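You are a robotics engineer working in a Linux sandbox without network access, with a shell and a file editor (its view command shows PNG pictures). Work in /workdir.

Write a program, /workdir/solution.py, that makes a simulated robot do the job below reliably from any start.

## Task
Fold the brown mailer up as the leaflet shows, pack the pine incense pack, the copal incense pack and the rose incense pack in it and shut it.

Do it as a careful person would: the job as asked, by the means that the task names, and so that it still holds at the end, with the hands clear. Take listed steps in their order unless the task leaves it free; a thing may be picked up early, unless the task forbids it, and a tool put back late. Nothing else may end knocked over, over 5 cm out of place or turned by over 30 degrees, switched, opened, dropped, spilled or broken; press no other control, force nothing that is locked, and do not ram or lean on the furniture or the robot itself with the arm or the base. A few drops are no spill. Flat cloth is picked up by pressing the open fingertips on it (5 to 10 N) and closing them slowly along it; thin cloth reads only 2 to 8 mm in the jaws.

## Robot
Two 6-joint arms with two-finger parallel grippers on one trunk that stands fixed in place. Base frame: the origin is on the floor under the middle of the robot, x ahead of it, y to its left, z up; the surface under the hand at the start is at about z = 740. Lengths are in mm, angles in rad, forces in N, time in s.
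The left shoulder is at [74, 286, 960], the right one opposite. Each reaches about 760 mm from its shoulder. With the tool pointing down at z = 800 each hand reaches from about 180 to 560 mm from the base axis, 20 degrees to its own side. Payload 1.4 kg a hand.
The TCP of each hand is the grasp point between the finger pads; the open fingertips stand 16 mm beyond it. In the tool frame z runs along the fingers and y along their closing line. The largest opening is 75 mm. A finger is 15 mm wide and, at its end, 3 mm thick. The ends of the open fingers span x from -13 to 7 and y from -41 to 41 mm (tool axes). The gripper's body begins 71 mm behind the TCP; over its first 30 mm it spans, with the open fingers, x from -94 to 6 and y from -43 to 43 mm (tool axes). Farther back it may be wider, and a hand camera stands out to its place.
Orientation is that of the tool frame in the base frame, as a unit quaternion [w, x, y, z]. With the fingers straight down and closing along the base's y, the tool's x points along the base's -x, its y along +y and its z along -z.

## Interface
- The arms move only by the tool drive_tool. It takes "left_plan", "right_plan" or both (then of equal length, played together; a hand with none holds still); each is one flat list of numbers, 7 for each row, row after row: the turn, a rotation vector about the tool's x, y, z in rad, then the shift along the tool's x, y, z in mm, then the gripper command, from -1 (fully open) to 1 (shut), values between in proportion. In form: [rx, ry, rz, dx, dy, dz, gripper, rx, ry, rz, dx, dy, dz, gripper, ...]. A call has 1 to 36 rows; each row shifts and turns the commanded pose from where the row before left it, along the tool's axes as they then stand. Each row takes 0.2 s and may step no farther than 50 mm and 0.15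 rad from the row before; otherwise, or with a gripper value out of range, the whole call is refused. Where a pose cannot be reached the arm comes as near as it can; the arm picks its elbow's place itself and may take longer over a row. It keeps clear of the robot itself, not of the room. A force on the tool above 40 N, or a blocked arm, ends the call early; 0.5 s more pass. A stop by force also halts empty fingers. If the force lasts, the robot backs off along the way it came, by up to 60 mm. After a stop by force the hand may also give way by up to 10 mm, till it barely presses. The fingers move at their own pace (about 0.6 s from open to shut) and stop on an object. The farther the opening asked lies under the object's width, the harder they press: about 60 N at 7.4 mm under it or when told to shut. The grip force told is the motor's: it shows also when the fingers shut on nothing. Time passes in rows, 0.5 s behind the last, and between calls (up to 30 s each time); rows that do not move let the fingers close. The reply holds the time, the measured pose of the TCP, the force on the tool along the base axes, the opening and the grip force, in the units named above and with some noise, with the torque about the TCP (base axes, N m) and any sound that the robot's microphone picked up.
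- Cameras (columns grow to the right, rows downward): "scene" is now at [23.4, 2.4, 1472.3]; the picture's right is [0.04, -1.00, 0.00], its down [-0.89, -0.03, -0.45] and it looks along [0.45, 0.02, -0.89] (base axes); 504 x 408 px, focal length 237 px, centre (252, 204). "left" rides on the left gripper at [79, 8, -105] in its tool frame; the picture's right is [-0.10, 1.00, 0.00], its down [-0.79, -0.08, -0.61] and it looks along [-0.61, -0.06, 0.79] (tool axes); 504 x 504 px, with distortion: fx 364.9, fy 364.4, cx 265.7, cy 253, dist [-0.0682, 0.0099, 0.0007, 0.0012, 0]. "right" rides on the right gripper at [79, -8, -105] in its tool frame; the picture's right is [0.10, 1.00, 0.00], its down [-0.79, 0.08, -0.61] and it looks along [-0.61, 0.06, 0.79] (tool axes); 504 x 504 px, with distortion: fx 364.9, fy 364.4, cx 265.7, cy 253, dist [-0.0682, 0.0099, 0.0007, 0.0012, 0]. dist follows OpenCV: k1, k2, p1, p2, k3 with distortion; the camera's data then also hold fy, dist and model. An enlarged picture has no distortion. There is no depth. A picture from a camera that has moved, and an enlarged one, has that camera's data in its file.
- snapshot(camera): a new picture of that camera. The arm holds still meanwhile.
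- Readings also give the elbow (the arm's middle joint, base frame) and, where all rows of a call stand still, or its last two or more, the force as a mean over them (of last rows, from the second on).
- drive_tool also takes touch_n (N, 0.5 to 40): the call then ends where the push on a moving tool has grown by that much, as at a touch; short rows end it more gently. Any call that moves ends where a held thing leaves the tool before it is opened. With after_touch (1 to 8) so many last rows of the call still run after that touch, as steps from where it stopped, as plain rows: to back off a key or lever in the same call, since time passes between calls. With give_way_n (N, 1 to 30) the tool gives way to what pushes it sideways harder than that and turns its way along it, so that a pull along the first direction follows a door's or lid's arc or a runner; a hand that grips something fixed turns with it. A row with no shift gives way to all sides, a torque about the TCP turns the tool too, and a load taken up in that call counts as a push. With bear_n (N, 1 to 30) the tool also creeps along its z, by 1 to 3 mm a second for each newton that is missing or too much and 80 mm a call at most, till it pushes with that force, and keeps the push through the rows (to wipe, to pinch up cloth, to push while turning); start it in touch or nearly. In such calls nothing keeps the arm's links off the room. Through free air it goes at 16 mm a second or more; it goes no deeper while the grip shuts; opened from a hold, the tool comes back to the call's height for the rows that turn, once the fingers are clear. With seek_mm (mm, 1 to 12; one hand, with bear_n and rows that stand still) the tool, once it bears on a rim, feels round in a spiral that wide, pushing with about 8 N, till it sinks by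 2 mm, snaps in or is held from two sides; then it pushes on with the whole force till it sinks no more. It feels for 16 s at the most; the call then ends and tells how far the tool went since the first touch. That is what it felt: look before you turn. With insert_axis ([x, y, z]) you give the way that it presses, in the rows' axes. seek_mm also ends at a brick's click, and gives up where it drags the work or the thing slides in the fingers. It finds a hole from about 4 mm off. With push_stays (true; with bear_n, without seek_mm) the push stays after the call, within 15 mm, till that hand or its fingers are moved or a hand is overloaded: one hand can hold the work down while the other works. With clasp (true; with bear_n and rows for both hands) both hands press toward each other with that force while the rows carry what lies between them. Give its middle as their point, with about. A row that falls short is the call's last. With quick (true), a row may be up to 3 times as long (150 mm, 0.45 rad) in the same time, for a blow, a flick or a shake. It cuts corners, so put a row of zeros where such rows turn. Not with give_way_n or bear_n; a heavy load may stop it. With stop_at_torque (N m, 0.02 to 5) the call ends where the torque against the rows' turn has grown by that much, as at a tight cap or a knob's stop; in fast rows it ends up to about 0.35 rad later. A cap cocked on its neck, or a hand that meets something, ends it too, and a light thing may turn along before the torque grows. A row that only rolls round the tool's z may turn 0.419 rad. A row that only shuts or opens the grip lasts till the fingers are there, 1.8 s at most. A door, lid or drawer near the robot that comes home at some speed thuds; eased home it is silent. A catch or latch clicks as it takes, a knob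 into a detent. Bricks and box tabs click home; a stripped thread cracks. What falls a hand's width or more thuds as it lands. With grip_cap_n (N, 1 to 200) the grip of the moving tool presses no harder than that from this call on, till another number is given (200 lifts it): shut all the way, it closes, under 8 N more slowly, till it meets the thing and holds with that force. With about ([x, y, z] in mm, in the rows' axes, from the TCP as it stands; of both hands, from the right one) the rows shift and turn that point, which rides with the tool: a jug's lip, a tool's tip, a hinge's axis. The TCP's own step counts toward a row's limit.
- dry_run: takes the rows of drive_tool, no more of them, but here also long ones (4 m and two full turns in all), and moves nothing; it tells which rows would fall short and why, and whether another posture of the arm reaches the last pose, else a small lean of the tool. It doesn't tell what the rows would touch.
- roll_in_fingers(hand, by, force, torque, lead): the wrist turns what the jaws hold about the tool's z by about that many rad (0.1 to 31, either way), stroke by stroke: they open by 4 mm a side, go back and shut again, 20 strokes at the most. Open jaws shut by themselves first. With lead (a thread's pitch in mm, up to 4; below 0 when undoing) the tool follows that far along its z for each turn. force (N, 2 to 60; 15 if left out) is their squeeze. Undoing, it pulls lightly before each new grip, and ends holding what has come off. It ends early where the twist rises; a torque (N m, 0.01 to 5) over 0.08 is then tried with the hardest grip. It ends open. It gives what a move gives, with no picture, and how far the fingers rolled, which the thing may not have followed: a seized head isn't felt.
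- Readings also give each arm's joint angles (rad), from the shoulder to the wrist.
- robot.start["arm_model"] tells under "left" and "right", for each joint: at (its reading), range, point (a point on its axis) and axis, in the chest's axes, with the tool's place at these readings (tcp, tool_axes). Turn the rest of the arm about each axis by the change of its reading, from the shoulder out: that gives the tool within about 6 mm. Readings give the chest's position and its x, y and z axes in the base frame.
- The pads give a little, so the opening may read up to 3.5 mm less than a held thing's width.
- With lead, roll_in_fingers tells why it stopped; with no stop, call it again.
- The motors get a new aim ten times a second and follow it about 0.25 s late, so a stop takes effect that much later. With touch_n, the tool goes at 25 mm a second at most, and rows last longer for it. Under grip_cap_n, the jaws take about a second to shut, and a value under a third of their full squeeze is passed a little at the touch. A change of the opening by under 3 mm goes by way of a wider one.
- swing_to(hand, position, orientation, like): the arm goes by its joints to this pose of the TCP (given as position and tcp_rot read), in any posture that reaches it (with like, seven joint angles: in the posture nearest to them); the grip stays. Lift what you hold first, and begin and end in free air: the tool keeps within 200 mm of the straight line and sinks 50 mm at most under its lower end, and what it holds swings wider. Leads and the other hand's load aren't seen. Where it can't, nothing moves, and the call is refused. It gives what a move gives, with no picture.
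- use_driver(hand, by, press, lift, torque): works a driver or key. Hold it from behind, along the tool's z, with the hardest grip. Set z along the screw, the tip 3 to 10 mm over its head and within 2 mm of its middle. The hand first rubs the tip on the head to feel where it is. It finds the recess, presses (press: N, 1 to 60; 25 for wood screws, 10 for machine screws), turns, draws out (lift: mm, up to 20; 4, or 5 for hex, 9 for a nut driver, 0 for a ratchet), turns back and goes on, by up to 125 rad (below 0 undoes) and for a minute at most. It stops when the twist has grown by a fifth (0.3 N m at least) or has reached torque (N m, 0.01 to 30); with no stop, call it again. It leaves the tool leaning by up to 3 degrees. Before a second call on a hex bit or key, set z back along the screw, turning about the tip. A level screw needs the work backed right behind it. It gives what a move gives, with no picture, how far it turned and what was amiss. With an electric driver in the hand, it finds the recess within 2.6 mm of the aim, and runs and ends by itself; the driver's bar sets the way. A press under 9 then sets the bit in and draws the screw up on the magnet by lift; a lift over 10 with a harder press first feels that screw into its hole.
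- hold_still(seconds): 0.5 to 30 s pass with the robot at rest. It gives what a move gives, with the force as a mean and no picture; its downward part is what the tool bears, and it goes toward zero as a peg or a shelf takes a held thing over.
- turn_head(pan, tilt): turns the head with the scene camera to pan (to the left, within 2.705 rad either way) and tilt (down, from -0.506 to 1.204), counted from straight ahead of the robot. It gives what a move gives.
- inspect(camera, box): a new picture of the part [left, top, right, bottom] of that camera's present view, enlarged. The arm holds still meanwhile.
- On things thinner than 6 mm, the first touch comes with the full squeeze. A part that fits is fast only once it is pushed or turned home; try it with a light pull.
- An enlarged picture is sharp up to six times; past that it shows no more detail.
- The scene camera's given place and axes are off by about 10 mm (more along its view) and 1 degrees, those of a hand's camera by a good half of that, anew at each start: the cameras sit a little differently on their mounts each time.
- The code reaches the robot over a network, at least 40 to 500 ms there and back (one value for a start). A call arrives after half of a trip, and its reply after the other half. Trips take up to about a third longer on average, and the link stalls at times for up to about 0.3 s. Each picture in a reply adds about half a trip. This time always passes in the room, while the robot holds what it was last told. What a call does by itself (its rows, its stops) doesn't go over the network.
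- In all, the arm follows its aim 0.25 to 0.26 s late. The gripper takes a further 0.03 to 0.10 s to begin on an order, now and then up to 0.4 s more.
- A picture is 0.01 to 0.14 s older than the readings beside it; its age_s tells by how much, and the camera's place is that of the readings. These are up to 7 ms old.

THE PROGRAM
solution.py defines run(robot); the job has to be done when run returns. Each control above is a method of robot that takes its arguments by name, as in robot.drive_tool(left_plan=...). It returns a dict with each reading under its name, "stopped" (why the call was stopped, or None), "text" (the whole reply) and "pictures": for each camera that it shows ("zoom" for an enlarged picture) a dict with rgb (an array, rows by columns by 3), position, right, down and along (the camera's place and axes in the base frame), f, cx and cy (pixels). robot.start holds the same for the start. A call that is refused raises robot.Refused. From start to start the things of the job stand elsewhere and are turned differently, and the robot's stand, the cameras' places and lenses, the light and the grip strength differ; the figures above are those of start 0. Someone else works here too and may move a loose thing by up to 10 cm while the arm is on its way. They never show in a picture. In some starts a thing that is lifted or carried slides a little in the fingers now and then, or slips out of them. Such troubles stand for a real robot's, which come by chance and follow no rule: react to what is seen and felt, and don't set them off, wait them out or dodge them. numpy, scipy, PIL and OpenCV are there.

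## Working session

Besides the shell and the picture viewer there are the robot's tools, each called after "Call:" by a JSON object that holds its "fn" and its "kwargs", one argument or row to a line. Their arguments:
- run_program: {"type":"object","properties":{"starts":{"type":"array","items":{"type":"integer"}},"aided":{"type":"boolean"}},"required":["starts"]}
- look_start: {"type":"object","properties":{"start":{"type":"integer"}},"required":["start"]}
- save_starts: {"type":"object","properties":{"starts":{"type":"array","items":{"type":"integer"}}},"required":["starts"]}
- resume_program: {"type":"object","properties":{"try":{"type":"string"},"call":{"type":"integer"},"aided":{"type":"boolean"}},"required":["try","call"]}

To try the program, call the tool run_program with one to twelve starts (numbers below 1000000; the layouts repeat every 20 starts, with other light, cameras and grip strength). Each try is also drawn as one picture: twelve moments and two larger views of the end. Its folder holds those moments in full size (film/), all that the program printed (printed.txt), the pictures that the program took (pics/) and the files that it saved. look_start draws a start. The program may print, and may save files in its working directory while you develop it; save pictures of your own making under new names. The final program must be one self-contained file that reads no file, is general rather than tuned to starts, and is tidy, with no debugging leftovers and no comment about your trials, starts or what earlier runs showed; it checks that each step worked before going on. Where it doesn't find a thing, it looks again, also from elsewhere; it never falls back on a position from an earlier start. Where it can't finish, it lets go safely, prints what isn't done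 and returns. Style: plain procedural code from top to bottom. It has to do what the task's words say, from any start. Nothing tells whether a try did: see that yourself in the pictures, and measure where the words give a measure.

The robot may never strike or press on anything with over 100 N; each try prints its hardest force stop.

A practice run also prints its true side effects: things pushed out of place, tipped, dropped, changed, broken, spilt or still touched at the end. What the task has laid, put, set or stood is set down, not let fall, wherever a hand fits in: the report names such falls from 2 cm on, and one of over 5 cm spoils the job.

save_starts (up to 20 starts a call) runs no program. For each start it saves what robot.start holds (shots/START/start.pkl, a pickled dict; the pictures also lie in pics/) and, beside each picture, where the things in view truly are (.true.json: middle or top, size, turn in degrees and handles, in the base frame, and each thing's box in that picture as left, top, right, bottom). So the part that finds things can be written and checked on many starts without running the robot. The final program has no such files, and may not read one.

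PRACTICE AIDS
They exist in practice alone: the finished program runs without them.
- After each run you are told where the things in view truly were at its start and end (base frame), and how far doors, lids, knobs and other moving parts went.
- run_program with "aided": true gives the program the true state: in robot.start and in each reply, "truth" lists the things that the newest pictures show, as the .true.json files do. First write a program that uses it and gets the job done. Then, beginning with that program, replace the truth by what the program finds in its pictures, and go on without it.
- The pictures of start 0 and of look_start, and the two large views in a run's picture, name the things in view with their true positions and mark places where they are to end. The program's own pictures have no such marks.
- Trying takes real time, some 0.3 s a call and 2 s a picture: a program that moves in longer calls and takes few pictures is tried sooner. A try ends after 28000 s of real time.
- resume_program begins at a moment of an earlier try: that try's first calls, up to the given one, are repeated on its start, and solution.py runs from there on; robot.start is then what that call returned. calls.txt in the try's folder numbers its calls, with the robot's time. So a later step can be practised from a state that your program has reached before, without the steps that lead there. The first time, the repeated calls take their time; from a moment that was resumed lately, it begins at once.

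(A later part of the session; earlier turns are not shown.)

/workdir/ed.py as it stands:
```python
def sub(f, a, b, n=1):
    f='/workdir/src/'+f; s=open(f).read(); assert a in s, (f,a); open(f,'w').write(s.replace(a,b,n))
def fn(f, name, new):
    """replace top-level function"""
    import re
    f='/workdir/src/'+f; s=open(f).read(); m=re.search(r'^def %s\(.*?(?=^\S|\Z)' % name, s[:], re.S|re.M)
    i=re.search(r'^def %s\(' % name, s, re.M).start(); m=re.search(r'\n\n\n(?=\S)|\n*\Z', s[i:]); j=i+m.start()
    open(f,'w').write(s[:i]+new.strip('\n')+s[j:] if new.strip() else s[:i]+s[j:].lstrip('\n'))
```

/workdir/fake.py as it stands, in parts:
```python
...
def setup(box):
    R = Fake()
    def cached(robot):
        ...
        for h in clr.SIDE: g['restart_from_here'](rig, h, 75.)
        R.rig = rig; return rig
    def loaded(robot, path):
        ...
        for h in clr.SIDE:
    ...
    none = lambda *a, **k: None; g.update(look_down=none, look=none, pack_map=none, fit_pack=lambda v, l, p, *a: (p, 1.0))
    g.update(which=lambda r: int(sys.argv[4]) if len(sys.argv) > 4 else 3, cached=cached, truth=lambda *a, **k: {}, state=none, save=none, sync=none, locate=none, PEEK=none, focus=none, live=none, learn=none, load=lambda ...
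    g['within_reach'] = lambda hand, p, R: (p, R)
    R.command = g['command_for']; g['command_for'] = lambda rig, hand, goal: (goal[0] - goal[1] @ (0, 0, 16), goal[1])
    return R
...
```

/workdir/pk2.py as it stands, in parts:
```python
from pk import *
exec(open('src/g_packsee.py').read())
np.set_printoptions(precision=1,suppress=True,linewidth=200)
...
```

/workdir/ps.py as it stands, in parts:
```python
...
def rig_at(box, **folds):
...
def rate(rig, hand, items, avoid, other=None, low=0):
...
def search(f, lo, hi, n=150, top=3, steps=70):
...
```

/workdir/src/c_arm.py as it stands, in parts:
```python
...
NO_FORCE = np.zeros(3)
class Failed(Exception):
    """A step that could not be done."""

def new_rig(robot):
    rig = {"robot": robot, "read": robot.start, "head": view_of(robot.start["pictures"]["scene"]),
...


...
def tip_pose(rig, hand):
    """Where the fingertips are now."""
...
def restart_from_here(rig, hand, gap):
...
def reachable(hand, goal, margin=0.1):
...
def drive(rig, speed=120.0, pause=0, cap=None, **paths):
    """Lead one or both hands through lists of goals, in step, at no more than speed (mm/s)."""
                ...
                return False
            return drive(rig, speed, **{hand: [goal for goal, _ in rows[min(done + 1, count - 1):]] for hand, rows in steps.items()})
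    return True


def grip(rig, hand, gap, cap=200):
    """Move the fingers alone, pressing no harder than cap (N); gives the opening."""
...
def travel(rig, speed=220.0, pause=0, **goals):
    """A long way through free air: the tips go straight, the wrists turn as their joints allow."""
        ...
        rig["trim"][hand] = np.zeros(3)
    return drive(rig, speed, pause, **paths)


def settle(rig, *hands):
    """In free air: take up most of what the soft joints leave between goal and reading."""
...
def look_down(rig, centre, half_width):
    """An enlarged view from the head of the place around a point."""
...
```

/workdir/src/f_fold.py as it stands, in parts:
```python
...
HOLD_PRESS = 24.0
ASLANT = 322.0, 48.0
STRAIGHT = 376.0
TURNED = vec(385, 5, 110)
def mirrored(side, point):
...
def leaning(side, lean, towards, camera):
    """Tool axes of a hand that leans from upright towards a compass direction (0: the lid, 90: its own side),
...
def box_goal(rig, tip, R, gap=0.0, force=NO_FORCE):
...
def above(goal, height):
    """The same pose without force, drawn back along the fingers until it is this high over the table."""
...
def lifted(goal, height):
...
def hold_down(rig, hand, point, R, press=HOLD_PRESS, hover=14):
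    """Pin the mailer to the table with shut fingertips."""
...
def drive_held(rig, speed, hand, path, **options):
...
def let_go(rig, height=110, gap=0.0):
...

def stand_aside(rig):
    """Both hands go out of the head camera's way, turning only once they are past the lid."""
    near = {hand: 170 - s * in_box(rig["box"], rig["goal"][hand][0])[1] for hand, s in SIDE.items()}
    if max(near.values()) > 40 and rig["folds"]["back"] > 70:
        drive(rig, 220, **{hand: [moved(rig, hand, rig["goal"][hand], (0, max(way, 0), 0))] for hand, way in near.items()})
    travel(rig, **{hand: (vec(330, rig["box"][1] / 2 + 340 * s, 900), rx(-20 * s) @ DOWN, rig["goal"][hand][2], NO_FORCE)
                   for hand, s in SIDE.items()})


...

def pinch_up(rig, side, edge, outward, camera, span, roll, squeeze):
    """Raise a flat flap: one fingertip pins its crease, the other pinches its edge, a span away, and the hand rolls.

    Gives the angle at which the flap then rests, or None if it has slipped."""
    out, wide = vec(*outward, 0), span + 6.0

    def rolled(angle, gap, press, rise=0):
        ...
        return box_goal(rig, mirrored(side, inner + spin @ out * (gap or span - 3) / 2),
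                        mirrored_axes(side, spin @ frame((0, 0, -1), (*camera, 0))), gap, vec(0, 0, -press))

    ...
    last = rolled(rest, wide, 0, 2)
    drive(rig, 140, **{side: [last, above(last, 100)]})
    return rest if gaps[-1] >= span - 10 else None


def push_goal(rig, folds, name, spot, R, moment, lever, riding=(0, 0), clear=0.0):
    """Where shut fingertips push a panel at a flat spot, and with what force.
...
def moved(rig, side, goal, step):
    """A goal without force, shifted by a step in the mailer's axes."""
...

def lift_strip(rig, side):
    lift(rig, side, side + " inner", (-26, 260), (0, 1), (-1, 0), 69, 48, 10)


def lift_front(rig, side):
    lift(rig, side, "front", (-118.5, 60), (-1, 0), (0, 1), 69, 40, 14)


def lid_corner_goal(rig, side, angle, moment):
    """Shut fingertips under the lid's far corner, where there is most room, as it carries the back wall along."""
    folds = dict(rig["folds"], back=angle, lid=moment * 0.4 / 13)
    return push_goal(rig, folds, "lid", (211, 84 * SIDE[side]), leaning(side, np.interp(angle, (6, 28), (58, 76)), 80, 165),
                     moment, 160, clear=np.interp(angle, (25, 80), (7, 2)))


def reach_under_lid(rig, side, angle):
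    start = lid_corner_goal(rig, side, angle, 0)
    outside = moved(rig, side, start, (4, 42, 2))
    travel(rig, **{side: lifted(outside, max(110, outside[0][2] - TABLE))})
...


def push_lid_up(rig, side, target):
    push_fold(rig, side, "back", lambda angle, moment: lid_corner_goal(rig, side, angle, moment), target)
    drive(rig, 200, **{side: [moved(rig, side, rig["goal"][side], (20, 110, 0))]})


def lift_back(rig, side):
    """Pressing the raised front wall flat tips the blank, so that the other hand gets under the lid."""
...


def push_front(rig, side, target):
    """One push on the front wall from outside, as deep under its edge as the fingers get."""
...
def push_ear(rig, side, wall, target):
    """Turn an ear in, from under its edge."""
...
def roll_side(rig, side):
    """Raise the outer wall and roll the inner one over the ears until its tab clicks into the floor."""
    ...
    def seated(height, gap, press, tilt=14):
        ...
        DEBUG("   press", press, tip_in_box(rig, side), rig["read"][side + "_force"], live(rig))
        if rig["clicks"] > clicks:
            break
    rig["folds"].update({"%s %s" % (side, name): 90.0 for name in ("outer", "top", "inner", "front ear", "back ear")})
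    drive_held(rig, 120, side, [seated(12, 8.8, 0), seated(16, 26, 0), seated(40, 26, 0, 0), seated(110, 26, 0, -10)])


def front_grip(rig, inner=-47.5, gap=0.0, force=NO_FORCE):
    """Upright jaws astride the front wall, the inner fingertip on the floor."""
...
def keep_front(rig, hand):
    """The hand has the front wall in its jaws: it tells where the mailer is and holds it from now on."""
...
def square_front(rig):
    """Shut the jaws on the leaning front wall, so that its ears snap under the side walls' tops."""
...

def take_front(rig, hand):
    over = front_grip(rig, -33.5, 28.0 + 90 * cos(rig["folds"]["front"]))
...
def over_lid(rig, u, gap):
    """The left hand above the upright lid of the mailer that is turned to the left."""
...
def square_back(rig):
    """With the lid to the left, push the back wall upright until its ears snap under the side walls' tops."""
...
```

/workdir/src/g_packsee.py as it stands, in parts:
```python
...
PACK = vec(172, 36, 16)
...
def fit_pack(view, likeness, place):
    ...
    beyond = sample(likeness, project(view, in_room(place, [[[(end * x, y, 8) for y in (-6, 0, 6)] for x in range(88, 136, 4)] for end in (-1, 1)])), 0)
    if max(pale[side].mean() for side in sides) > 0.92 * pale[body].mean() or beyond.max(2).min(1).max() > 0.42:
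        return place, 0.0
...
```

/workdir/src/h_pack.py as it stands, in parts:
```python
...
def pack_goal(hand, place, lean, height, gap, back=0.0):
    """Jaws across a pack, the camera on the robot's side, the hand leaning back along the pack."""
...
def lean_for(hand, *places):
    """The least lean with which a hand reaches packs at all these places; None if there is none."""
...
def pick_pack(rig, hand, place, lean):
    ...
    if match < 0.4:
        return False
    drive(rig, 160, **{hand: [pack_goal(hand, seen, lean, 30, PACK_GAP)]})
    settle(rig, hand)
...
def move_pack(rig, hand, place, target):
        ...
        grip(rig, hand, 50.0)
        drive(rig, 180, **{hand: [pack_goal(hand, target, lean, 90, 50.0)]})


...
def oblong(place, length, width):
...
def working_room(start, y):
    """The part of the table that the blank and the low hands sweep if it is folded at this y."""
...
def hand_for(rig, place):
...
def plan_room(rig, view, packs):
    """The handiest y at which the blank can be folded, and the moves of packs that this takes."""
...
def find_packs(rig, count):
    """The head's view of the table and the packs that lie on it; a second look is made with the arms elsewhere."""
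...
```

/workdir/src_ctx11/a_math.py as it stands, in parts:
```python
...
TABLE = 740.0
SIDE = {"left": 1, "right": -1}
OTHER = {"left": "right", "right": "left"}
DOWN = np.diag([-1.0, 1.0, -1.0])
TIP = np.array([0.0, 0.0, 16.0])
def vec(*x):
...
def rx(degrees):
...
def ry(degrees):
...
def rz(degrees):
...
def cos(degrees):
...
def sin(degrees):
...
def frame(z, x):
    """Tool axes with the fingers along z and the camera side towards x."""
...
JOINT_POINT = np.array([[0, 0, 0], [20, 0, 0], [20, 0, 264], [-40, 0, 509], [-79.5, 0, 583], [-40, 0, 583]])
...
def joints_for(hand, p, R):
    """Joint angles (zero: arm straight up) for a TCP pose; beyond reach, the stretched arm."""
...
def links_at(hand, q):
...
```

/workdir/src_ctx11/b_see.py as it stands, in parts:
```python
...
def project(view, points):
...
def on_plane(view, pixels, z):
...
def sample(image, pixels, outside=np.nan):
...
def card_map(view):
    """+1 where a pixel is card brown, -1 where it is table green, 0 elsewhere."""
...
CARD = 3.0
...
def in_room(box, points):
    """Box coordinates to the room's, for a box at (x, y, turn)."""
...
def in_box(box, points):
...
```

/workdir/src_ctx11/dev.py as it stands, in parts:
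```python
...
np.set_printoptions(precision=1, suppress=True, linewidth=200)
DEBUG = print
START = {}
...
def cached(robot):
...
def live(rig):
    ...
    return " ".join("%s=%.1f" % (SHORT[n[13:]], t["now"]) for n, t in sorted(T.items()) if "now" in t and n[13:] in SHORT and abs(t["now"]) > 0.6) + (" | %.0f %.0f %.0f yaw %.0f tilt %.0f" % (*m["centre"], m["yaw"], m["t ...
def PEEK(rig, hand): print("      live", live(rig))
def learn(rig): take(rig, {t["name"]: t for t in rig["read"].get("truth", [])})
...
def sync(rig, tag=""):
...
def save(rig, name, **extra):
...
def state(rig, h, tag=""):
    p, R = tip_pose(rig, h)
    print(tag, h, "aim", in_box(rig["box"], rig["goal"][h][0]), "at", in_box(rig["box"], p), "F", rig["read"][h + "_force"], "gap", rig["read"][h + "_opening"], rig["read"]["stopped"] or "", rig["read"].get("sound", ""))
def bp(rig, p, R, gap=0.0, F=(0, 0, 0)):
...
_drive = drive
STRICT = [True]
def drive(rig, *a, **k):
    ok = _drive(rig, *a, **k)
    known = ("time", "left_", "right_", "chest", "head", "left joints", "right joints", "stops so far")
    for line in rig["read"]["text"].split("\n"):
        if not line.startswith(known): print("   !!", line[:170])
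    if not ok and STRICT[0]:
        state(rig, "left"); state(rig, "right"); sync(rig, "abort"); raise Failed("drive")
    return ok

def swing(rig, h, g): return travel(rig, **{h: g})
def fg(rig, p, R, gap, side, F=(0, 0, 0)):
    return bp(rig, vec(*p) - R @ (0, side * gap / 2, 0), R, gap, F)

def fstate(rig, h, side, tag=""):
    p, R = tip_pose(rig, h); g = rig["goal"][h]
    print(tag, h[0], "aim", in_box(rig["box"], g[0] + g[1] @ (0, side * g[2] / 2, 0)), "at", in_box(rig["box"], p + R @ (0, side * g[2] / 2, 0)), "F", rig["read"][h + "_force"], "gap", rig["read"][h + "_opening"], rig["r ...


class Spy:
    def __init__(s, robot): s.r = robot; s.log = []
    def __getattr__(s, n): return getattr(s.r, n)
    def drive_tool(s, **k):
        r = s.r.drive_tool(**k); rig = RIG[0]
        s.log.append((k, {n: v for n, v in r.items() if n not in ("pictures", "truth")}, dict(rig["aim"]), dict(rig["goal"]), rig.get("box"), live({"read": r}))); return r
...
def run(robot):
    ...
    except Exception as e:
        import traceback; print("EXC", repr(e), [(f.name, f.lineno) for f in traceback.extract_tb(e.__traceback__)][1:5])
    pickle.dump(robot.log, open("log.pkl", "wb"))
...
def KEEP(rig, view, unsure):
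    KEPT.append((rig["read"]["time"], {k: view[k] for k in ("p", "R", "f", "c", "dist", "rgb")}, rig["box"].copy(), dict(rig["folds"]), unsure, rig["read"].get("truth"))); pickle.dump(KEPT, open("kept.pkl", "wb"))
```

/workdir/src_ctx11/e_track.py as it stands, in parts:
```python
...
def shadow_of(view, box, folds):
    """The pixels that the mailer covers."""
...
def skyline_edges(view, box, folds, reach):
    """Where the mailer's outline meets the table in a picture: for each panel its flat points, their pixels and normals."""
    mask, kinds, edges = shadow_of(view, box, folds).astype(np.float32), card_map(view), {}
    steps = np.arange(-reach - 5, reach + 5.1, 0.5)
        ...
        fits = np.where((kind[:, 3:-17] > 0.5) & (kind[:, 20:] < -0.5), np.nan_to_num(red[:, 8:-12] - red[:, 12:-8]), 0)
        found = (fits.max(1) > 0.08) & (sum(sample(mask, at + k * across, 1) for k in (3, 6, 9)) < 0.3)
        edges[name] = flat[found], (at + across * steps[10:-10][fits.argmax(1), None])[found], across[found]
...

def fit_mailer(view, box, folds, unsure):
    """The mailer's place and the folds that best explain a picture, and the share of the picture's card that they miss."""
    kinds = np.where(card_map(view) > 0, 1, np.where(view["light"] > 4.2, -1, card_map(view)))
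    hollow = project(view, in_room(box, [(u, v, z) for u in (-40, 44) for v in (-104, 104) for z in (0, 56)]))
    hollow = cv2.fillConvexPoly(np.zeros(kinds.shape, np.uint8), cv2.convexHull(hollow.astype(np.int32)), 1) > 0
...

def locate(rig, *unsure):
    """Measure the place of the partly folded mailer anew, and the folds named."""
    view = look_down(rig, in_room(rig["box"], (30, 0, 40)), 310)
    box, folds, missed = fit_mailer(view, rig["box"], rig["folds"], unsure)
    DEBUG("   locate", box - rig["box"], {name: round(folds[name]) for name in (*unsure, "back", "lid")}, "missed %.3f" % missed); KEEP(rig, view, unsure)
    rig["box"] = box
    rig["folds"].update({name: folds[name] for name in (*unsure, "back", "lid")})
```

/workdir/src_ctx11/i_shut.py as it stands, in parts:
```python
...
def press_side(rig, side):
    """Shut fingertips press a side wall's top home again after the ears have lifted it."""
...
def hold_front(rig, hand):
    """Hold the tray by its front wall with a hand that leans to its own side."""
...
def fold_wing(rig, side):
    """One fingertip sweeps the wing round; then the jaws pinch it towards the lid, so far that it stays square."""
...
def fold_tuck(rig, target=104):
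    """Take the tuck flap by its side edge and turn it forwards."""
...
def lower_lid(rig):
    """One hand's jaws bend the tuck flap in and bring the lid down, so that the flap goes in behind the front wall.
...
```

```bash
cd /workdir && python3 - <<'EOF'
from ed import *
sub('g_packsee.py','> 0.92 * pale','> 0.84 * pale')
# ---------- arm: stops raise
sub('c_arm.py','''def new_rig(robot):''','''class Stopped(Failed):
    """A move that the robot has cut short."""


def new_rig(robot):''')
sub('c_arm.py','''                return False
            return drive(''','''                raise Stopped(stop or "a pose was out of reach")
            return drive(''')
sub('c_arm.py','''for hand, rows in steps.items()})
    return True
''','''for hand, rows in steps.items()})
''')
sub('c_arm.py','''    return drive(rig, speed, pause, **paths)''','''    drive(rig, speed, pause, **paths)''')
# ---------- tracking
sub('e_track.py','''def fit_mailer(view, box, folds, unsure):
    """The mailer's place and the folds that best explain a picture, and the share of the picture's card that they miss."""
    kinds = np.where(card_map(view) > 0, 1, np.where(view["light"] > 4.2, -1, card_map(view)))
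    hollow''','''def arms_in(rig, view):
    """The pixels that the arms cover."""
    mask = np.zeros(view["light"].shape, np.uint8)
    for hand in SIDE:
        tip, R = tip_pose(rig, hand)
        links = links_at(hand, joints_for(hand, tip - R @ TIP, R))
        joints = [t + L @ point for (L, t), point in zip(links, JOINT_POINT)][1:]
        parts = [(a, b, 52) for a, b in zip(joints, joints[1:] + [tip + R @ (-44, 0, -110)])]
        parts += [(tip + R @ (0, y, -8), tip + R @ (x, y, -90), 16) for x in (0, -40, -80) for y in np.linspace(-0.5, 0.5, 3) * rig["goal"][hand][2]]
        for a, b, radius in parts + [(tip + R @ (0, 0, -140), tip + R @ (85, 0, -129), 26)]:
            for point in np.linspace(a, b, 9):
                size = radius * view["f"][0] / max((point - view["p"]) @ view["R"][:, 2], 100)
                cv2.circle(mask, tuple(int(x) for x in project(view, point)), int(size), 1, -1)
    return mask > 0


def card_or_not(view):
    """+1 where a pixel is card, -1 where it is surely something else, 0 where it is too dark to tell or hidden."""
    return np.where(card_map(view) > 0, 1, np.where(view["light"] > 4.2, -1, card_map(view))) * ~view["hidden"]


def search_mailer(view, box, folds):
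    """Rough place of the partly folded mailer when it isn't where it was thought to be."""
    kinds, tries = cv2.resize(card_or_not(view).astype(np.float32), None, fx=0.25, fy=0.25, interpolation=cv2.INTER_AREA), []
    for spin in range(-48, 49, 6):
        shape = cv2.resize(shadow_of(view, box + (0, 0, spin), folds).astype(np.float32), kinds.shape[::-1], interpolation=cv2.INTER_AREA)
        _, best, _, corner = cv2.minMaxLoc(cv2.matchTemplate(np.pad(kinds, 32), shape, cv2.TM_CCORR))
        middle = project(view, in_room(box, (0, 0, 30))) + 4 * (np.array(corner) - 32)
        tries.append((best, (*on_plane(view, middle, TABLE + 30)[0, :2], box[2] + spin)))
    return vec(*max(tries)[1])


def fit_mailer(view, box, folds, unsure):
    """The mailer's place and the folds that best explain a picture, and the share of their outline that isn't card."""
    kinds = card_or_not(view)
    hollow''')
fn('e_track.py','locate','''
def locate(rig, *unsure):
    """Measure the place of the partly folded mailer anew, and the folds named."""
    for half_width in (310, 420):
        view = look_down(rig, in_room(rig["box"], (30, 0, 40)), half_width)
        view["hidden"] = arms_in(rig, view)
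        start = rig["box"] if half_width == 310 else search_mailer(view, rig["box"], rig["folds"])
        box, folds, missed = fit_mailer(view, start, rig["folds"], unsure)
        DEBUG("   locate", box - rig["box"], {name: round(folds[name]) for name in (*unsure, "back", "lid")}, "missed %.3f" % missed); KEEP(rig, view, unsure)
        if missed < 0.025:
            break
    if missed > 0.08:
        raise Failed("the mailer isn't seen in the shape that it should have")
    rig["box"] = box
    rig["folds"].update({name: folds[name] for name in (*unsure, "back", "lid")})
''')
sub('e_track.py','''        found = (fits.max(1) > 0.08) & (sum(sample(mask, at + k * across, 1) for k in (3, 6, 9)) < 0.3)''',
'''        found = (fits.max(1) > 0.08) & (sum(sample(mask, at + k * across, 1) for k in (3, 6, 9)) < 0.3)''')
sub('e_track.py','''    mask, kinds, edges = shadow_of(view, box, folds).astype(np.float32), card_map(view), {}''','''    mask, kinds, edges = (shadow_of(view, box, folds) | view["hidden"]).astype(np.float32), card_map(view), {}''')
# ---------- folding
fn('f_fold.py','slide','''
def slide(rig, target):
    """Two fingertips on the table, one in the notch behind either back ear, take the blank along to a place (x, y, turn)."""
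    start = rig["box"]
    ends = {hand: [in_room(box, mirrored(hand, NOTCH)) for box in (start, target)] for hand in SIDE}

    def tips(hand, share, lean, press=0, play=0):
        ahead = np.clip((ends[hand][1] - ends[hand][0]) @ rz(target[2]) / 5, -1, 1) * play
        return box_goal({"box": start + (target - start) * share}, mirrored(hand, NOTCH) + ahead, leaning(hand, lean, 90, 90), 0.0,
                        vec(0, 0, -press))

    leans = {hand: next((lean for lean in range(5, 38, 3) if all(reachable(hand, tips(hand, share, lean)) for share in (0, 0.5, 1))), 38)
             for hand in SIDE}

    def both(*args):
        return {hand: tips(hand, args[0], lean, *args[1:]) for hand, lean in leans.items()}

    travel(rig, **{hand: lifted(goal, 80) for hand, goal in both(0).items()})
    drive(rig, 160, **{hand: [lifted(goal, 12)] for hand, goal in both(0).items()})
    settle(rig, *SIDE)
    drive(rig, 60, **{hand: [goal] for hand, goal in both(0, 4).items()})
    drive(rig, 70, **{hand: [both(share, 4, 7)[hand] for share in np.linspace(0.1, 1, 8)] for hand in SIDE})
    for hand in SIDE:
        rig["trim"][hand] += (rig["goal"][hand][0] - tip_pose(rig, hand)[0]) * (0.8, 0.8, 0)
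    drive(rig, 60, pause=1, **{hand: [rig["goal"][hand]] for hand in SIDE})
    DEBUG("   slide", start, target, leans, [tip_pose(rig, hand)[0] - rig["goal"][hand][0] for hand in SIDE], live(rig))
    for hand in SIDE:
        rig["trim"][hand][:2] = 0
    rig["box"] = np.array(target, float)
    drive(rig, 140, **{hand: [goal, lifted(goal, 20), lifted(goal, 80)] for hand, goal in both(1, 0, 3).items()})
''')
sub('f_fold.py','ASLANT = 322.0','NOTCH = 122, 139, 0\nASLANT = 322.0')
sub('f_fold.py','def pinch_up(rig, side, edge, outward, camera, span, roll, squeeze):','def pinch_up(rig, side, name, edge, outward, camera, lean, roll, squeeze):')
sub('f_fold.py','''    """Raise a flat flap: one fingertip pins its crease, the other pinches its edge, a span away, and the hand rolls.

    Gives the angle at which the flap then rests, or None if it has slipped."""
    out, wide = vec(*outward, 0), span + 6.0
''','''    """Raise a flat flap: one fingertip pins its crease, the other pinches its edge, and the hand rolls; tells if the pinch held."""
    out, span, wide = vec(*outward, 0), 69.0, 75.0
    upright = frame(-vec(*vec(*camera) * sin(lean), cos(lean)), (*camera, 0))
''')
sub('f_fold.py','spin @ frame((0, 0, -1), (*camera, 0)))','spin @ upright)')
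sub('f_fold.py','''    drive(rig, 140, **{side: [last, above(last, 100)]})
    return rest if gaps[-1] >= span - 10 else None''','''    drive(rig, 140, cap=200, **{side: [last, above(last, 100)]})
    rig["folds"][name] = rest * (gaps[-1] >= span - 10)
    return gaps[-1] >= span - 10''')
fn('f_fold.py','lift','')
fn('f_fold.py','lift_strip','''
def lift_strip(rig, side):
    return pinch_up(rig, side, side + " inner", (-26, 260), (0, 1), (-1, 0), 14, 48, 10)
''')
fn('f_fold.py','lift_front','''
def lift_front(rig):
    return pinch_up(rig, "right", "front", (-118.5, 60), (-1, 0), (0, 1), 8, 40, 14)
''')
sub('f_fold.py','(58, 76)), 80, 165)','(58, 75)), 50, 130)')
sub('f_fold.py','outside = moved(rig, side, start, (4, 42, 2))','outside = moved(rig, side, start, (30, 42, 4))')
sub('f_fold.py','(20, 110, 0)','(55, 90, 0)')
fn('f_fold.py','lift_back','''
def lift_back(rig):
    """Pressing the raised front wall flat tips the blank, so that the other hand gets under the lid and pushes it up."""
    angle = max(rig["folds"]["back"], 6.0)
    if angle < 12:
        hold_down(rig, "right", (-90, -30), leaning("right", 24, 110, 120), 8, 28)
        reach_under_lid(rig, "left", angle); PEEK(rig, 0)
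        let_go(rig, 40)
    hold_down(rig, "right", (-12, -57), leaning("right", 43, 166, 102), 18, 24)
    if angle >= 12:
        reach_under_lid(rig, "left", angle)
    rig["folds"]["back"] = angle
    push_lid_up(rig, "left", 104)
    let_go(rig)
''')
fn('f_fold.py','take_front','''
def open_on_front(rig):
    return front_grip(rig, -33.5, min(28.0 + 90 * cos(rig["folds"]["front"]), 75.0))


def take_front(rig, hand):
    over = open_on_front(rig)
    travel(rig, **{hand: lifted(over, 100)})
    settle(rig, hand)
    drive(rig, 130, **{hand: [lifted(over, 12)]})
    drive(rig, 60, **{hand: [lifted(front_grip(rig, -42, 10.0), 12)]})
    if not 1 < grip(rig, hand, 0.0) < 9:
        raise Stopped("the front wall isn't in the jaws")
    keep_front(rig, hand)


def leave_front(rig):
    hand, goal, _ = rig.pop("hold")
    drive(rig, 110, **{hand: [goal, lifted(open_on_front(rig), 12), lifted(open_on_front(rig), 110)]})
''')
fn('f_fold.py','carry','''
def carry(rig, *places):
    """Carry the mailer by its front wall through some places (x, y, turn)."""
    hand, places = rig["hold"][0], (rig["box"], *places)
    way = [lifted(front_grip({"box": a + (b - a) * share}), CARD + 9) for a, b in zip(places, places[1:]) for share in np.linspace(0, 1, 7)]
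    drive(rig, 110, **{hand: way})
    settle(rig, hand)
    rig["box"] = np.array(places[-1], float)
    keep_front(rig, hand)
''')
sub('f_fold.py','''    drive_held(rig, 120, side, [seated(12, 8.8, 0), seated(16, 26, 0), seated(40, 26, 0, 0), seated(110, 26, 0, -10)])''',
'''    drive_held(rig, 120, side, [seated(12, 8.8, 0), seated(16, 26, 0), seated(40, 26, 0, 0), seated(110, 26, 0, -10)])
    return rig["clicks"] > clicks''')
sub('f_fold.py','''        if rig["clicks"] > clicks:
            break''','''        if rig["clicks"] > clicks and press > 20:
            break''')
sub('f_fold.py','''def stand_aside(rig):
    """Both hands go out of the head camera's way, turning only once they are past the lid."""
    near = {hand: 170 - s * in_box(rig["box"], rig["goal"][hand][0])[1] for hand, s in SIDE.items()}
    if max(near.values()) > 40 and rig["folds"]["back"] > 70:
        drive(rig, 220, **{hand: [moved(rig, hand, rig["goal"][hand], (0, max(way, 0), 0))] for hand, way in near.items()})
    travel(rig, **{hand: (vec(330, rig["box"][1] / 2 + 340 * s, 900), rx(-20 * s) @ DOWN, rig["goal"][hand][2], NO_FORCE)
                   for hand, s in SIDE.items()})''','''def stand_aside(rig, *hands):
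    """The hands go out of the head camera's way, turning only once they are past the lid."""
    near = {hand: 170 - SIDE[hand] * in_box(rig["box"], rig["goal"][hand][0])[1] for hand in hands or SIDE}
    if max(near.values()) > 40 and rig["folds"]["back"] > 70 and abs(rig["box"][2]) < 30:
        drive(rig, 220, **{hand: [moved(rig, hand, rig["goal"][hand], (0, max(way, 0), 0))] for hand, way in near.items()})
    travel(rig, **{hand: (vec(330, rig["box"][1] / 2 + 340 * SIDE[hand], 900), rx(-20 * SIDE[hand]) @ DOWN, rig["goal"][hand][2], NO_FORCE)
                   for hand in near})''')
EOF
cat > src/j_job.py <<'EOF'


# ---------------------------------------------------------------- the job

def back_off(rig):
    """After a move that was cut short: open the hands a little, draw them back and up."""
    rig.pop("hold", None)
    for hand in SIDE:
        restart_from_here(rig, hand, min(rig["read"][hand + "_opening"] + 18, 75.0))
        tip, R, gap, _ = rig["goal"][hand]
        if tip[2] < TABLE + 150 or abs(in_box(rig["box"], tip)[1]) < 200:
            back = tip - 60 * R[:, 2], R, gap, NO_FORCE
            try:
                drive(rig, 100, cap=200, **{hand: [rig["goal"][hand], back, lifted(back, max(back[0][2] - TABLE, 110))]})
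            except Stopped:
                pass


def attempt(rig, step, *args):
    """Do a step; if a move is cut short, back off. Gives what the step gives, or None."""
    try:
        return step(rig, *args)
    except Stopped as stop:
        DEBUG("STOPPED", step.__name__, stop); ALARM(rig)
        back_off(rig)


def review(rig, *unsure):
    stand_aside(rig)
    locate(rig, *unsure)
    CHECK(rig)


def repeat(rig, what, done, unsure, step, *args):
    """Do a step and look at the mailer, until the step's purpose is seen to be met."""
    for _ in range(4):
        if done():
            return
        STAGE(rig, what)
        attempt(rig, step, *args)
        review(rig, *unsure)
    if not done():
        raise Failed(what + " didn't succeed")


def near(rig, place, within):
    return (abs(rig["box"] - place) < within).all()


def make_room(rig):
    """Lay the packs out of the blank's way; gives the y at which it is to be folded."""
    y = None
    for _ in range(7):
        view, packs = find_packs(rig, 3)
        if len(packs) < 3:
            raise Failed("not all three packs are seen")
        locate(rig)
        if y is not None and not any((oblong(place, *PACK[:2]) & working_room(rig["box"], y)[1]).any() for place in packs):
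            return y
        y, moves = plan_room(rig, view, packs)
        DEBUG("   plan", y, [spot for _, _, spot in moves])
        if not all(attempt(rig, move_pack, *move) for move in moves):
            y = None
        elif not moves:
            return y
    raise Failed("the packs could not be laid aside")


def raise_back(rig):
    if rig["folds"]["back"] >= 12 or rig["folds"]["front"] > 9 or lift_front(rig):
        lift_back(rig)


def raise_front(rig):
    if rig["folds"]["front"] > 7 or lift_front(rig):
        hold_down(rig, "left", (15, 20), leaning("left", 29, 75, 80))
        if rig["folds"]["front"] < 35:
            push_front(rig, "right", 90)
        push_front(rig, "right", 110)
        let_go(rig)


def move_mailer(rig, *places):
    take_front(rig, "left")
    carry(rig, *places)
    leave_front(rig)


def fold_side(rig, side):
    """The other hand holds the floor down while this one turns the ears in and rolls the side wall over them."""
    ears = [side + " back ear", side + " front ear"]
    hold_down(rig, *{"left": ("right", (15, -20), leaning("right", 29, 98, 108)), "right": ("left", (0, 25), leaning("left", 28, 95, 95))}[side])
    for _ in range(3):
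        for ear in ears:
            if rig["folds"][ear] < 42:
                push_ear(rig, side, ear.split()[1], 105)
        stand_aside(rig, side)
        locate(rig, *ears, "front"); CHECK(rig)
        if min(rig["folds"][ear] for ear in ears) >= 42:
            locked = roll_side(rig, side)
            let_go(rig)
            return locked
    let_go(rig)


def fold_tray(rig, y):
    folds, aslant, straight = rig["folds"], vec(ASLANT[0], y, ASLANT[1]), vec(STRAIGHT, y, 0)
    repeat(rig, "sliding the blank into reach", lambda: near(rig, aslant, (12, 20, 6)), (), slide, aslant)
    repeat(rig, "raising the back wall", lambda: folds["back"] > 46, ("front", "back"), raise_back)
    repeat(rig, "raising the front wall", lambda: folds["front"] > 52, ("front", "back"), raise_front)
    repeat(rig, "turning the blank straight", lambda: near(rig, straight, (9, 20, 5)), ("front", "back"),
           lambda rig: move_mailer(rig, rig["box"] * (1, 1, 0), straight))
    for side in ("right", "left"):
        repeat(rig, "raising the %s side" % side, lambda: folds[side + " inner"] > 10, (), lift_strip, side)
    for side in SIDE:
        STAGE(rig, "folding the %s side" % side)
        if not attempt(rig, fold_side, side):
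            raise Failed("the %s side wall didn't lock" % side)
        review(rig, "front", "back")


def square_tray(rig):
    square_front(rig)
    carry(rig, TURNED)
    leave_front(rig)
    drive(rig, 220, left=[over_lid(rig, -20, 0.0), over_lid(rig, 150, 0.0)])
    take_front(rig, "right")
    square_back(rig)
    leave_front(rig)


def pack_from(rig, hand, packed):
    """Put the packs that lie on a hand's side into the mailer; gives how many it then holds."""
    for _ in range(8):
        _, packs = find_packs(rig, 3 - packed)
        packs = [place for place in packs if hand_for(rig, place) == hand]
        if not packs:
            return packed
        locate(rig); CHECK(rig)
        place = min(packs, key=lambda place: abs(place[1]))
        lean = lean_for(hand, place)
        if attempt(rig, pick_pack, hand, place, lean) and attempt(rig, put_pack, hand, packed, lean):
            packed += 1
        if packed == 3:
            return packed
    raise Failed("a pack could not be put in")


def turn_back(rig):
    travel(rig, left=over_lid(rig, 150, 28.0))
    drive(rig, 220, left=[over_lid(rig, -25, 28.0)])
    move_mailer(rig, vec(STRAIGHT + 8, 0, -4))


def fold_lid_flaps(rig):
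    for side in ("right", "left"):
        press_side(rig, side)
    review(rig)
    for side in ("right", "left"):
        STAGE(rig, "wing " + side)
        hold_front(rig, OTHER[side])
        fold_wing(rig, side)
        let_go(rig, gap=24.0)
        review(rig, side + " wing")
    STAGE(rig, "tuck")
    fold_tuck(rig)
    review(rig, "tuck")


def do_job(rig):
    STAGE(rig, "room")
    fold_tray(rig, make_room(rig))
    STAGE(rig, "square")
    square_tray(rig)
    STAGE(rig, "pack right")
    packed = pack_from(rig, "right", 0)
    STAGE(rig, "turn back")
    turn_back(rig)
    review(rig)
    STAGE(rig, "pack left")
    packed = pack_from(rig, "left", packed)
    STAGE(rig, "flaps")
    review(rig)
    fold_lid_flaps(rig)
    STAGE(rig, "lid")
    lower_lid(rig)
    stand_aside(rig); CHECK(rig)
EOF
python3 - <<'EOF'
from ed import *
sub('h_pack.py','''        drive(rig, 180, **{hand: [pack_goal(hand, target, lean, 90, 50.0)]})''','''        drive(rig, 180, **{hand: [pack_goal(hand, target, lean, 90, 50.0)]})
        return True''')
sub('dev.py','''def drive(rig, *a, **k):
    ok = _drive(rig, *a, **k)
    known = ("time", "left_", "right_", "chest", "head", "left joints", "right joints", "stops so far")
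    for line in rig["read"]["text"].split("\\n"):
        if not line.startswith(known): print("   !!", line[:170])
    if not ok and STRICT[0]:
        state(rig, "left"); state(rig, "right"); sync(rig, "abort"); raise Failed("drive")
    return ok
''','''def drive(rig, *a, **k):
    try: _drive(rig, *a, **k)
    finally:
        known = ("time", "left_", "right_", "chest", "head", "left joints", "right joints", "stops so far")
        for line in rig["read"]["text"].split("\\n"):
            if not line.startswith(known): DEBUG("   !! %.0fs" % rig["read"]["time"], line[:170])
def ALARM(rig):
    state(rig, "left"); state(rig, "right"); ALARMS.append(1)
    if len(ALARMS) > 3: raise Failed("too many stops")
ALARMS = []
STAGES = []
def STAGE(rig, what):
    STAGES.append((what, rig["read"]["time"])); DEBUG("== %s %.0fs call %d" % (what, rig["read"]["time"], rig["robot"].calls)); save(rig, "s%03d" % rig["robot"].calls)
def CHECK(rig):
    T = {t["name"]: t for t in rig["robot"].last_truth}; m = T.get("brown mailer")
    DEBUG("   true", live({"read": {"truth": rig["robot"].last_truth}}), "| mine", rig["box"])
    if m and m["tilt"] > 50: raise Failed("toppled")
''')
sub('dev.py','DEBUG = print','''import builtins
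def DEBUG(*a, **k):
    with open("debug.txt", "a") as f: builtins.print(*a, **k, file=f)''')
sub('dev.py','def PEEK(rig, hand): print(','def PEEK(rig, hand): DEBUG(')
sub('dev.py','''    print(tag, h, "aim"''','''    DEBUG(tag, h, "aim"''')
sub('dev.py','''    def __init__(s, robot): s.r = robot; s.log = []
    def __getattr__(s, n): return getattr(s.r, n)
    def drive_tool(s, **k):
''','''    def __init__(s, robot): s.r = robot; s.log = []; s.calls = 0; s.last_truth = []
    def __getattr__(s, n): return getattr(s.r, n)
    def inspect(s, **k):
        s.calls += 1; r = s.r.inspect(**k); s.last_truth = r.get("truth", []); return r
    def snapshot(s, **k):
        s.calls += 1; return s.r.snapshot(**k)
    def drive_tool(s, **k):
        s.calls += 1
''')
sub('dev.py','''print("EXC", repr(e), [(f.name, f.lineno) for f in traceback.extract_tb(e.__traceback__)][1:5])''','''m = ("EXC", repr(e), STAGES[-1:], [f.name + ":%d" % f.lineno for f in traceback.extract_tb(e.__traceback__)][2:7]); print(*m); DEBUG(*m)''')
sub('dev.py','''{k: view[k] for k in ("p", "R", "f", "c", "dist", "rgb")}, rig["box"].copy(), dict(rig["folds"]), unsure, rig["read"].get("truth")))''','''{k: view[k] for k in ("p", "R", "f", "c", "dist", "rgb", "hidden")}, rig["box"].copy(), dict(rig["folds"]), unsure, rig["robot"].last_truth))''')
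EOF
cat > e.py <<'EOF'
def main(robot):
    rig = cached(robot)
    do_job(rig)
EOF
./mk.sh e.py; python3 - <<'EOF'
s=open('/workdir/fake.py').read()
s=s.replace("DEBUG=none)","DEBUG=none, CHECK=none, ALARM=none, STAGE=lambda rig,w: print('==',w,round(R.t)))\n    g.update(make_room=lambda rig: float(sys.argv[4]), holds_pack=lambda *a: True)\n    left=[np.array(p,float) for p in ((556,float(sys.argv[4])-280,15),(544,float(sys.argv[4])-216,30),(270,float(sys.argv[4])+350,15))] if len(sys.argv)>4 else []\n    def find_packs(rig,n):\n        g['travel'](rig,**{h:g['park_pose'](h) for h in clr.SIDE}); return None,left[3-n:]\n    _grip=g['grip']; g['grip']=lambda rig,h,gap,cap=200: max(_grip(rig,h,gap,cap),3.)\n    _roll=g['roll_side']; g['roll_side']=lambda *a: _roll(*a) or True\n    g['find_packs']=find_packs")
s=s.replace("which=lambda r: int(sys.argv[4]) if len(sys.argv) > 4 else 3, ","")
s=s.replace("R.command = g['command_for']","_sf=g['square_front']\n    def square_front(rig): rig['folds'].update(back=76., front=76.); _sf(rig)\n    g['square_front']=square_front\n    R.command = g['command_for']")
open('/workdir/fake.py','w').write(s)
EOF
python3 fake.py 330 -112 -20 -50 2>&1 | cut -c1-200
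```

```text
== room 0
== sliding the blank into reach 0
  ?? travel:616 slide:983 attempt:1678 | lreach -3 J3 @14/15
  ?? slide:984 attempt:1678 repeat:1696 | lreach -3 J3 @0/3
== raising the back wall 20
  ?? pinch_up:1016 lift_front:1073 raise_back:1726 | rreach 3 J4 @7/8
  ?? push_fold:1045 push_lid_up:1093 lift_back:1108 | lpanel -1 finger45/tuck @3/24; rpanel -20 j5/tuck @23/24
== raising the front wall 72
  ?? travel:616 push_front:1122 raise_front:1734 | rreach 0 J6 @17/18
  ?? push_front:1123 raise_front:1734 attempt:1678 | rreach 0 J6 @1/3
  ?? push_front:1124 raise_front:1734 attempt:1678 | rreach 0 J6 @0/1
  ?? push_front:1125 raise_front:1734 attempt:1678 | rreach 0 J6 @0/1
  ?? push_fold:1045 push_front:1126 raise_front:1734 | rreach 2 J6 @0/10
  ?? push_fold:1057 push_front:1126 raise_front:1734 | rreach 4 J6 @2/3
  ?? push_front:1128 raise_front:1734 attempt:1678 | rreach 3 J6 @2/3
  ?? travel:616 push_front:1122 raise_front:1735 | rreach 3 J6 @0/3
  ?? push_front:1123 raise_front:1735 attempt:1678 | rreach 3 J6 @0/2
  ?? push_front:1124 raise_front:1735 attempt:1678 | rreach 3 J6 @0/1
  ?? push_front:1125 raise_front:1735 attempt:1678 | rreach 3 J6 @0/1
  ?? push_fold:1045 push_front:1126 raise_front:1735 | rreach 4 J6 @0/9
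  ?? push_fold:1057 push_front:1126 raise_front:1735 | rreach 6 J6 @3/4
  ?? push_front:1128 raise_front:1735 attempt:1678 | rreach 5 J6 @2/3
  ?? let_go:955 raise_front:1736 attempt:1678 | rreach 5 J6 @0/8
== turning the blank straight 108
  ?? travel:616 take_front:1231 move_mailer:1740 | lpanel 1 finger52/tuck @5/12
  ?? take_front:1234 move_mailer:1740 <lambda>:1768 | lpanel 3 finger45/front @1/3
  ?? leave_front:1242 move_mailer:1742 <lambda>:1768 | lpanel 3 finger52/front @3/10
== raising the right side 130
== raising the left side 148
== folding the left side 166
  ?? push_fold:1045 push_ear:1146 fold_side:1752 | lpanel 3 finger52/left wing @1/10
  ?? roll_side:1175 fold_side:1756 attempt:1678 | lpanel 0 finger45/left outer @28/29
  ?? roll_side:1182 fold_side:1756 attempt:1678 | lpanel -10 j5/tuck @6/7
  ?? roll_side:1184 fold_side:1756 attempt:1678 | lpanel -10 j5/tuck @0/4
  ?? roll_side:1184 fold_side:1756 attempt:1678 | lpanel -10 j5/tuck @0/3
  ?? roll_side:1184 fold_side:1756 attempt:1678 | lpanel -10 j5/tuck @0/3
  ?? roll_side:1189 fold_side:1756 attempt:1678 | lpanel -10 j5/tuck @0/11
== folding the right side 223
  ?? push_fold:1045 push_ear:1146 fold_side:1752 | rpanel 3 finger52/right wing @1/10
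  ?? roll_side:1174 fold_side:1756 attempt:1678 | rrack 10 rail @2/4
  ?? roll_side:1175 fold_side:1756 attempt:1678 | rpanel 0 finger45/right outer @28/29
  ?? roll_side:1182 fold_side:1756 attempt:1678 | rpanel -16 j5/tuck @6/7
  ?? roll_side:1184 fold_side:1756 attempt:1678 | rpanel -16 j5/tuck @0/4
  ?? roll_side:1184 fold_side:1756 attempt:1678 | rpanel -16 j5/tuck @0/3
  ?? roll_side:1184 fold_side:1756 attempt:1678 | rpanel -16 j5/tuck @0/3
  ?? roll_side:1189 fold_side:1756 attempt:1678 | rpanel -16 j5/tuck @0/11
== square 280
  ?? square_front:1214 square_tray:1779 do_job:1830 | lpanel 1 finger66/front @7/8
  ?? square_front:1216 square_tray:1779 do_job:1830 | lpanel -1 finger52/front @0/6
  ?? keep_front:1200 square_front:1222 square_tray:1779 | lpanel -1 finger52/front @0/3
  ?? carry:1249 square_tray:1780 do_job:1830 | lpanel -41 j5/tuck @19/21
  ?? carry:1250 square_tray:1780 do_job:1830 | lpanel -39 j5/tuck @0/1
  ?? keep_front:1200 carry:1252 square_tray:1780 | lpanel -1 finger59/front @0/4
  ?? leave_front:1242 square_tray:1781 do_job:1830 | lpanel -1 finger52/front @0/9
  ?? take_front:1234 square_tray:1783 do_job:1830 | rpanel 3 finger52/front @0/1
  ?? grip:604 take_front:1235 square_tray:1783 | rpanel -1 finger59/front @0/1
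  ?? keep_front:1200 take_front:1237 square_tray:1783 | rpanel -1 finger66/front @2/4
  ?? square_back:1267 square_tray:1784 do_job:1830 | rpanel -1 finger45/front @0/1
  ?? travel:616 square_back:1268 square_tray:1784 | rpanel -1 finger45/front @0/13
  ?? square_back:1269 square_tray:1784 do_job:1830 | lreach -5 J4 @3/4; rpanel -1 finger45/front @0/4
  ?? square_back:1270 square_tray:1784 do_job:1830 | lreach -5 J4 @0/1; rpanel -1 finger45/front @0/1
  ?? square_back:1271 square_tray:1784 do_job:1830 | lreach -6 J4* @5/6; rpanel -1 finger66/front @0/6
  ?? square_back:1273 square_tray:1784 do_job:1830 | lreach -6 J4* @3/4; rpanel -1 finger66/front @0/4
  ?? square_back:1273 square_tray:1784 do_job:1830 | lreach -7 J4* @2/3; rpanel -1 finger66/front @0/3
  ?? square_back:1273 square_tray:1784 do_job:1830 | lreach -7 J4* @1/2; rpanel -1 finger66/front @0/2
  ?? square_back:1273 square_tray:1784 do_job:1830 | lreach -8 J4* @1/2; rpanel -1 finger66/front @0/2
  ?? square_back:1273 square_tray:1784 do_job:1830 | lreach -8 J4* @1/2; rpanel -1 finger66/front @0/2
  ?? square_back:1279 square_tray:1784 do_job:1830 | lreach -5 J4 @3/8; rpanel -1 finger66/front @0/8
  ?? leave_front:1242 square_tray:1785 do_job:1830 | rpanel -1 finger66/front @0/9
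== pack right 331
  ?? grip:604 put_pack:1528 attempt:1678 | rpanel -1 finger59/front @0/1
== turn back 378
  ?? take_front:1234 move_mailer:1740 turn_back:1808 | lpanel 3 finger52/front @0/1
  ?? grip:604 take_front:1235 move_mailer:1740 | lpanel -1 finger52/front @0/1
  ?? keep_front:1200 take_front:1237 move_mailer:1740 | lpanel -1 finger52/front @2/4
  ?? carry:1249 move_mailer:1741 turn_back:1808 | lpanel -18 cam/lid @10/21
  ?? carry:1250 move_mailer:1741 turn_back:1808 | lpanel -4 rail/lid @0/1
  ?? keep_front:1200 carry:1252 move_mailer:1741 | lpanel -1 finger66/front @2/4
  ?? leave_front:1242 move_mailer:1742 turn_back:1808 | lpanel -1 finger66/front @0/9
== pack left 405
  ?? grip:604 put_pack:1528 attempt:1678 | lpanel 4 finger45/front @0/1
== flaps 428
  ?? travel:616 press_side:1540 fold_lid_flaps:1813 | rpanel 1 rail/tuck @9/13
== wing right 455
  ?? grip:604 hold_front:1555 fold_lid_flaps:1817 | lpanel 1 finger45/front @0/1
  ?? hold_front:1557 fold_lid_flaps:1817 do_job:1840 | lpanel -0 finger45/front @2/3
  ?? travel:616 fold_wing:1577 fold_lid_flaps:1818 | lpanel -0 finger45/front @0/15
  ?? fold_wing:1578 fold_lid_flaps:1818 do_job:1840 | lpanel -0 finger45/front @0/1
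  ?? fold_wing:1579 fold_lid_flaps:1818 do_job:1840 | lpanel -0 finger45/front @0/3
  ?? fold_wing:1580 fold_lid_flaps:1818 do_job:1840 | lpanel -0 finger45/front @0/9
  ?? fold_wing:1581 fold_lid_flaps:1818 do_job:1840 | lpanel -0 finger45/front @0/2; rpanel 1 finger66/right wing @1/2
  ?? grip:604 fold_wing:1582 fold_lid_flaps:1818 | lpanel -0 finger45/front @0/1; rpanel 3 rail/right wing @0/1
  ?? fold_wing:1584 fold_lid_flaps:1818 do_job:1840 | lpanel -0 finger45/front @0/8
  ?? let_go:955 fold_lid_flaps:1819 do_job:1840 | lpanel -0 finger45/front @0/7
== wing left 483
  ?? grip:604 hold_front:1555 fold_lid_flaps:1817 | rpanel 1 finger45/front @0/1
  ?? hold_front:1557 fold_lid_flaps:1817 do_job:1840 | rpanel -0 finger45/front @2/3
  ?? travel:616 fold_wing:1577 fold_lid_flaps:1818 | lreach -4 J4 @14/15; rpanel -0 finger45/front @0/15
  ?? fold_wing:1578 fold_lid_flaps:1818 do_job:1840 | lreach -4 J4 @0/1; rpanel -0 finger45/front @0/1
  ?? fold_wing:1579 fold_lid_flaps:1818 do_job:1840 | lreach 3 J6 @0/3; rpanel -0 finger45/front @0/3
  ?? fold_wing:1580 fold_lid_flaps:1818 do_job:1840 | rpanel -0 finger45/front @0/9
  ?? fold_wing:1581 fold_lid_flaps:1818 do_job:1840 | lpanel 1 finger80/left wing @1/2; rpanel -0 finger45/front @0/2
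  ?? grip:604 fold_wing:1582 fold_lid_flaps:1818 | lpanel 3 rail/left wing @0/1; rpanel -0 finger45/front @0/1
  ?? fold_wing:1584 fold_lid_flaps:1818 do_job:1840 | lreach -6 J6 @7/8; rpanel -0 finger45/front @0/8
  ?? let_go:955 fold_lid_flaps:1819 do_job:1840 | lreach -6 J6 @0/7; rpanel -0 finger45/front @0/7
  ?? stand_aside:962 review:1685 fold_lid_flaps:1820 | lreach -6 J6 @0/4
  ?? travel:616 stand_aside:963 review:1685 | lreach 3 J6 @0/15
== tuck 511
  ?? travel:616 fold_tuck:1597 fold_lid_flaps:1822 | lreach 5 J4 @12/15
  ?? fold_tuck:1603 fold_lid_flaps:1822 do_job:1840 | lreach 5 J4 @5/7; lpanel 3 finger45/left wing @5/7
== lid 534
  ?? lower_lid:1650 do_job:1842 main:1976 | rpanel 0 finger52/tuck @1/2
  ?? lower_lid:1650 do_job:1842 main:1976 | rpanel -1 finger73/tuck @1/2
  ?? lower_lid:1650 do_job:1842 main:1976 | rpanel -4 rail/tuck @2/3
  ?? lower_lid:1650 do_job:1842 main:1976 | rpanel -5 rail/tuck @1/3
  ?? lower_lid:1650 do_job:1842 main:1976 | rpanel -1 finger87/tuck @0/2
  ?? lower_lid:1650 do_job:1842 main:1976 | lreach -0 J6 @1/2
  ?? lower_lid:1653 do_job:1842 main:1976 | lreach -0 J6 @0/4; rpanel -3 rail/tuck @3/4
  ?? lower_lid:1653 do_job:1842 main:1976 | lreach -0 J6 @0/3; rpanel -3 motor/tuck @2/3
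  ?? lower_lid:1653 do_job:1842 main:1976 | lreach -0 J6 @0/2; rpanel -7 motor/tuck @1/2
  ?? lower_lid:1653 do_job:1842 main:1976 | lreach -0 J6 @0/3; rpanel -7 motor/tuck @2/3
  ?? lower_lid:1655 do_job:1842 main:1976 | lreach -0 J6 @0/10; rreach -16 J4 @9/10; rpanel -6 motor/tuck @0/10
  ?? stand_aside:962 do_job:1843 main:1976 | lreach -0 J6 @0/5; rreach -5 J4 @0/5
fake ok, 565 s, 310 calls
```

```bash
cd /workdir && cat > t.py <<'EOF'
from ps import *
# holder vs tuck at P1
def f(x):
    o={}
    for y in (-60,0,70):
        rig=rig_at((322,y,48),front=12)
        hold=box_goal(rig,(x[3],x[4],6),leaning("right",x[0],x[1],x[2]),0.,vec(0,0,-18))
        items=[(hold,dict(rig['folds'],back=b,lid=l)) for b,l in ((104,8),(90,8))]
        r=rate(rig,'right',items,['tuck','lid','right wing','back','right back ear'],other=lid_corner_goal(rig,'left',104,400)); r.pop('pack')
        o={k:min(v,o.get(k,99)) for k,v in r.items()}
    return o
print(f((43,166,102,-12,-57)))
search(f,(25,100,60,-30,-85),(50,200,200,10,0),n=80,top=2,steps=60)
def f(x):
    o={}
    for y in (-60,0,70):
        rig=rig_at((322,y,48),back=54)
        hold=box_goal(rig,(15,20,6),leaning("left",29,75,80),0.,vec(0,0,-24))
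        R=rx(x[0])@ry(-x[1])@rz(-90)@DOWN
        items=[]
        for a,d in ((12,11),(64,23),(110,23)):
            F=dict(rig['folds'],front=a); items.append((push_goal(rig,F,'front',(-118.5,-x[2]),R,400,71-d*(a>64),(d,64)),F))
        items.append((moved(rig,'right',items[0][0],(-14,0,0)),items[0][1]))
        r=rate(rig,'right',items,['tuck','lid','right wing','back'],other=hold); r.pop('pack')
        o={k:min(v,o.get(k,99)) for k,v in r.items()}
    return o
search(f,(0,8,40),(30,16,85),n=40,top=2,steps=30)
EOF
python3 t.py
```

```text
{'plate': np.float64(10.277863717798766), 'reach': np.float64(33.69238199809212), 'table': np.float64(18.782334860586843), 'avoid': np.float64(12.811086283345062), 'arms': np.float64(91.47941318356705)}
18 [ 44. 178. 138. -30. -85.] {'plate': 23, 'reach': 31, 'table': 18, 'avoid': 18, 'arms': 99}
17 [ 47. 163. 144. -30. -40.] {'plate': 25, 'reach': 32, 'table': 17, 'avoid': 17, 'arms': 99}
30 [ 0. 10. 85.] {'plate': 30, 'reach': 65, 'table': 30, 'avoid': 97, 'arms': 34}
28 [ 2. 13. 85.] {'plate': 29, 'reach': 63, 'table': 28, 'avoid': 97, 'arms': 40}
```

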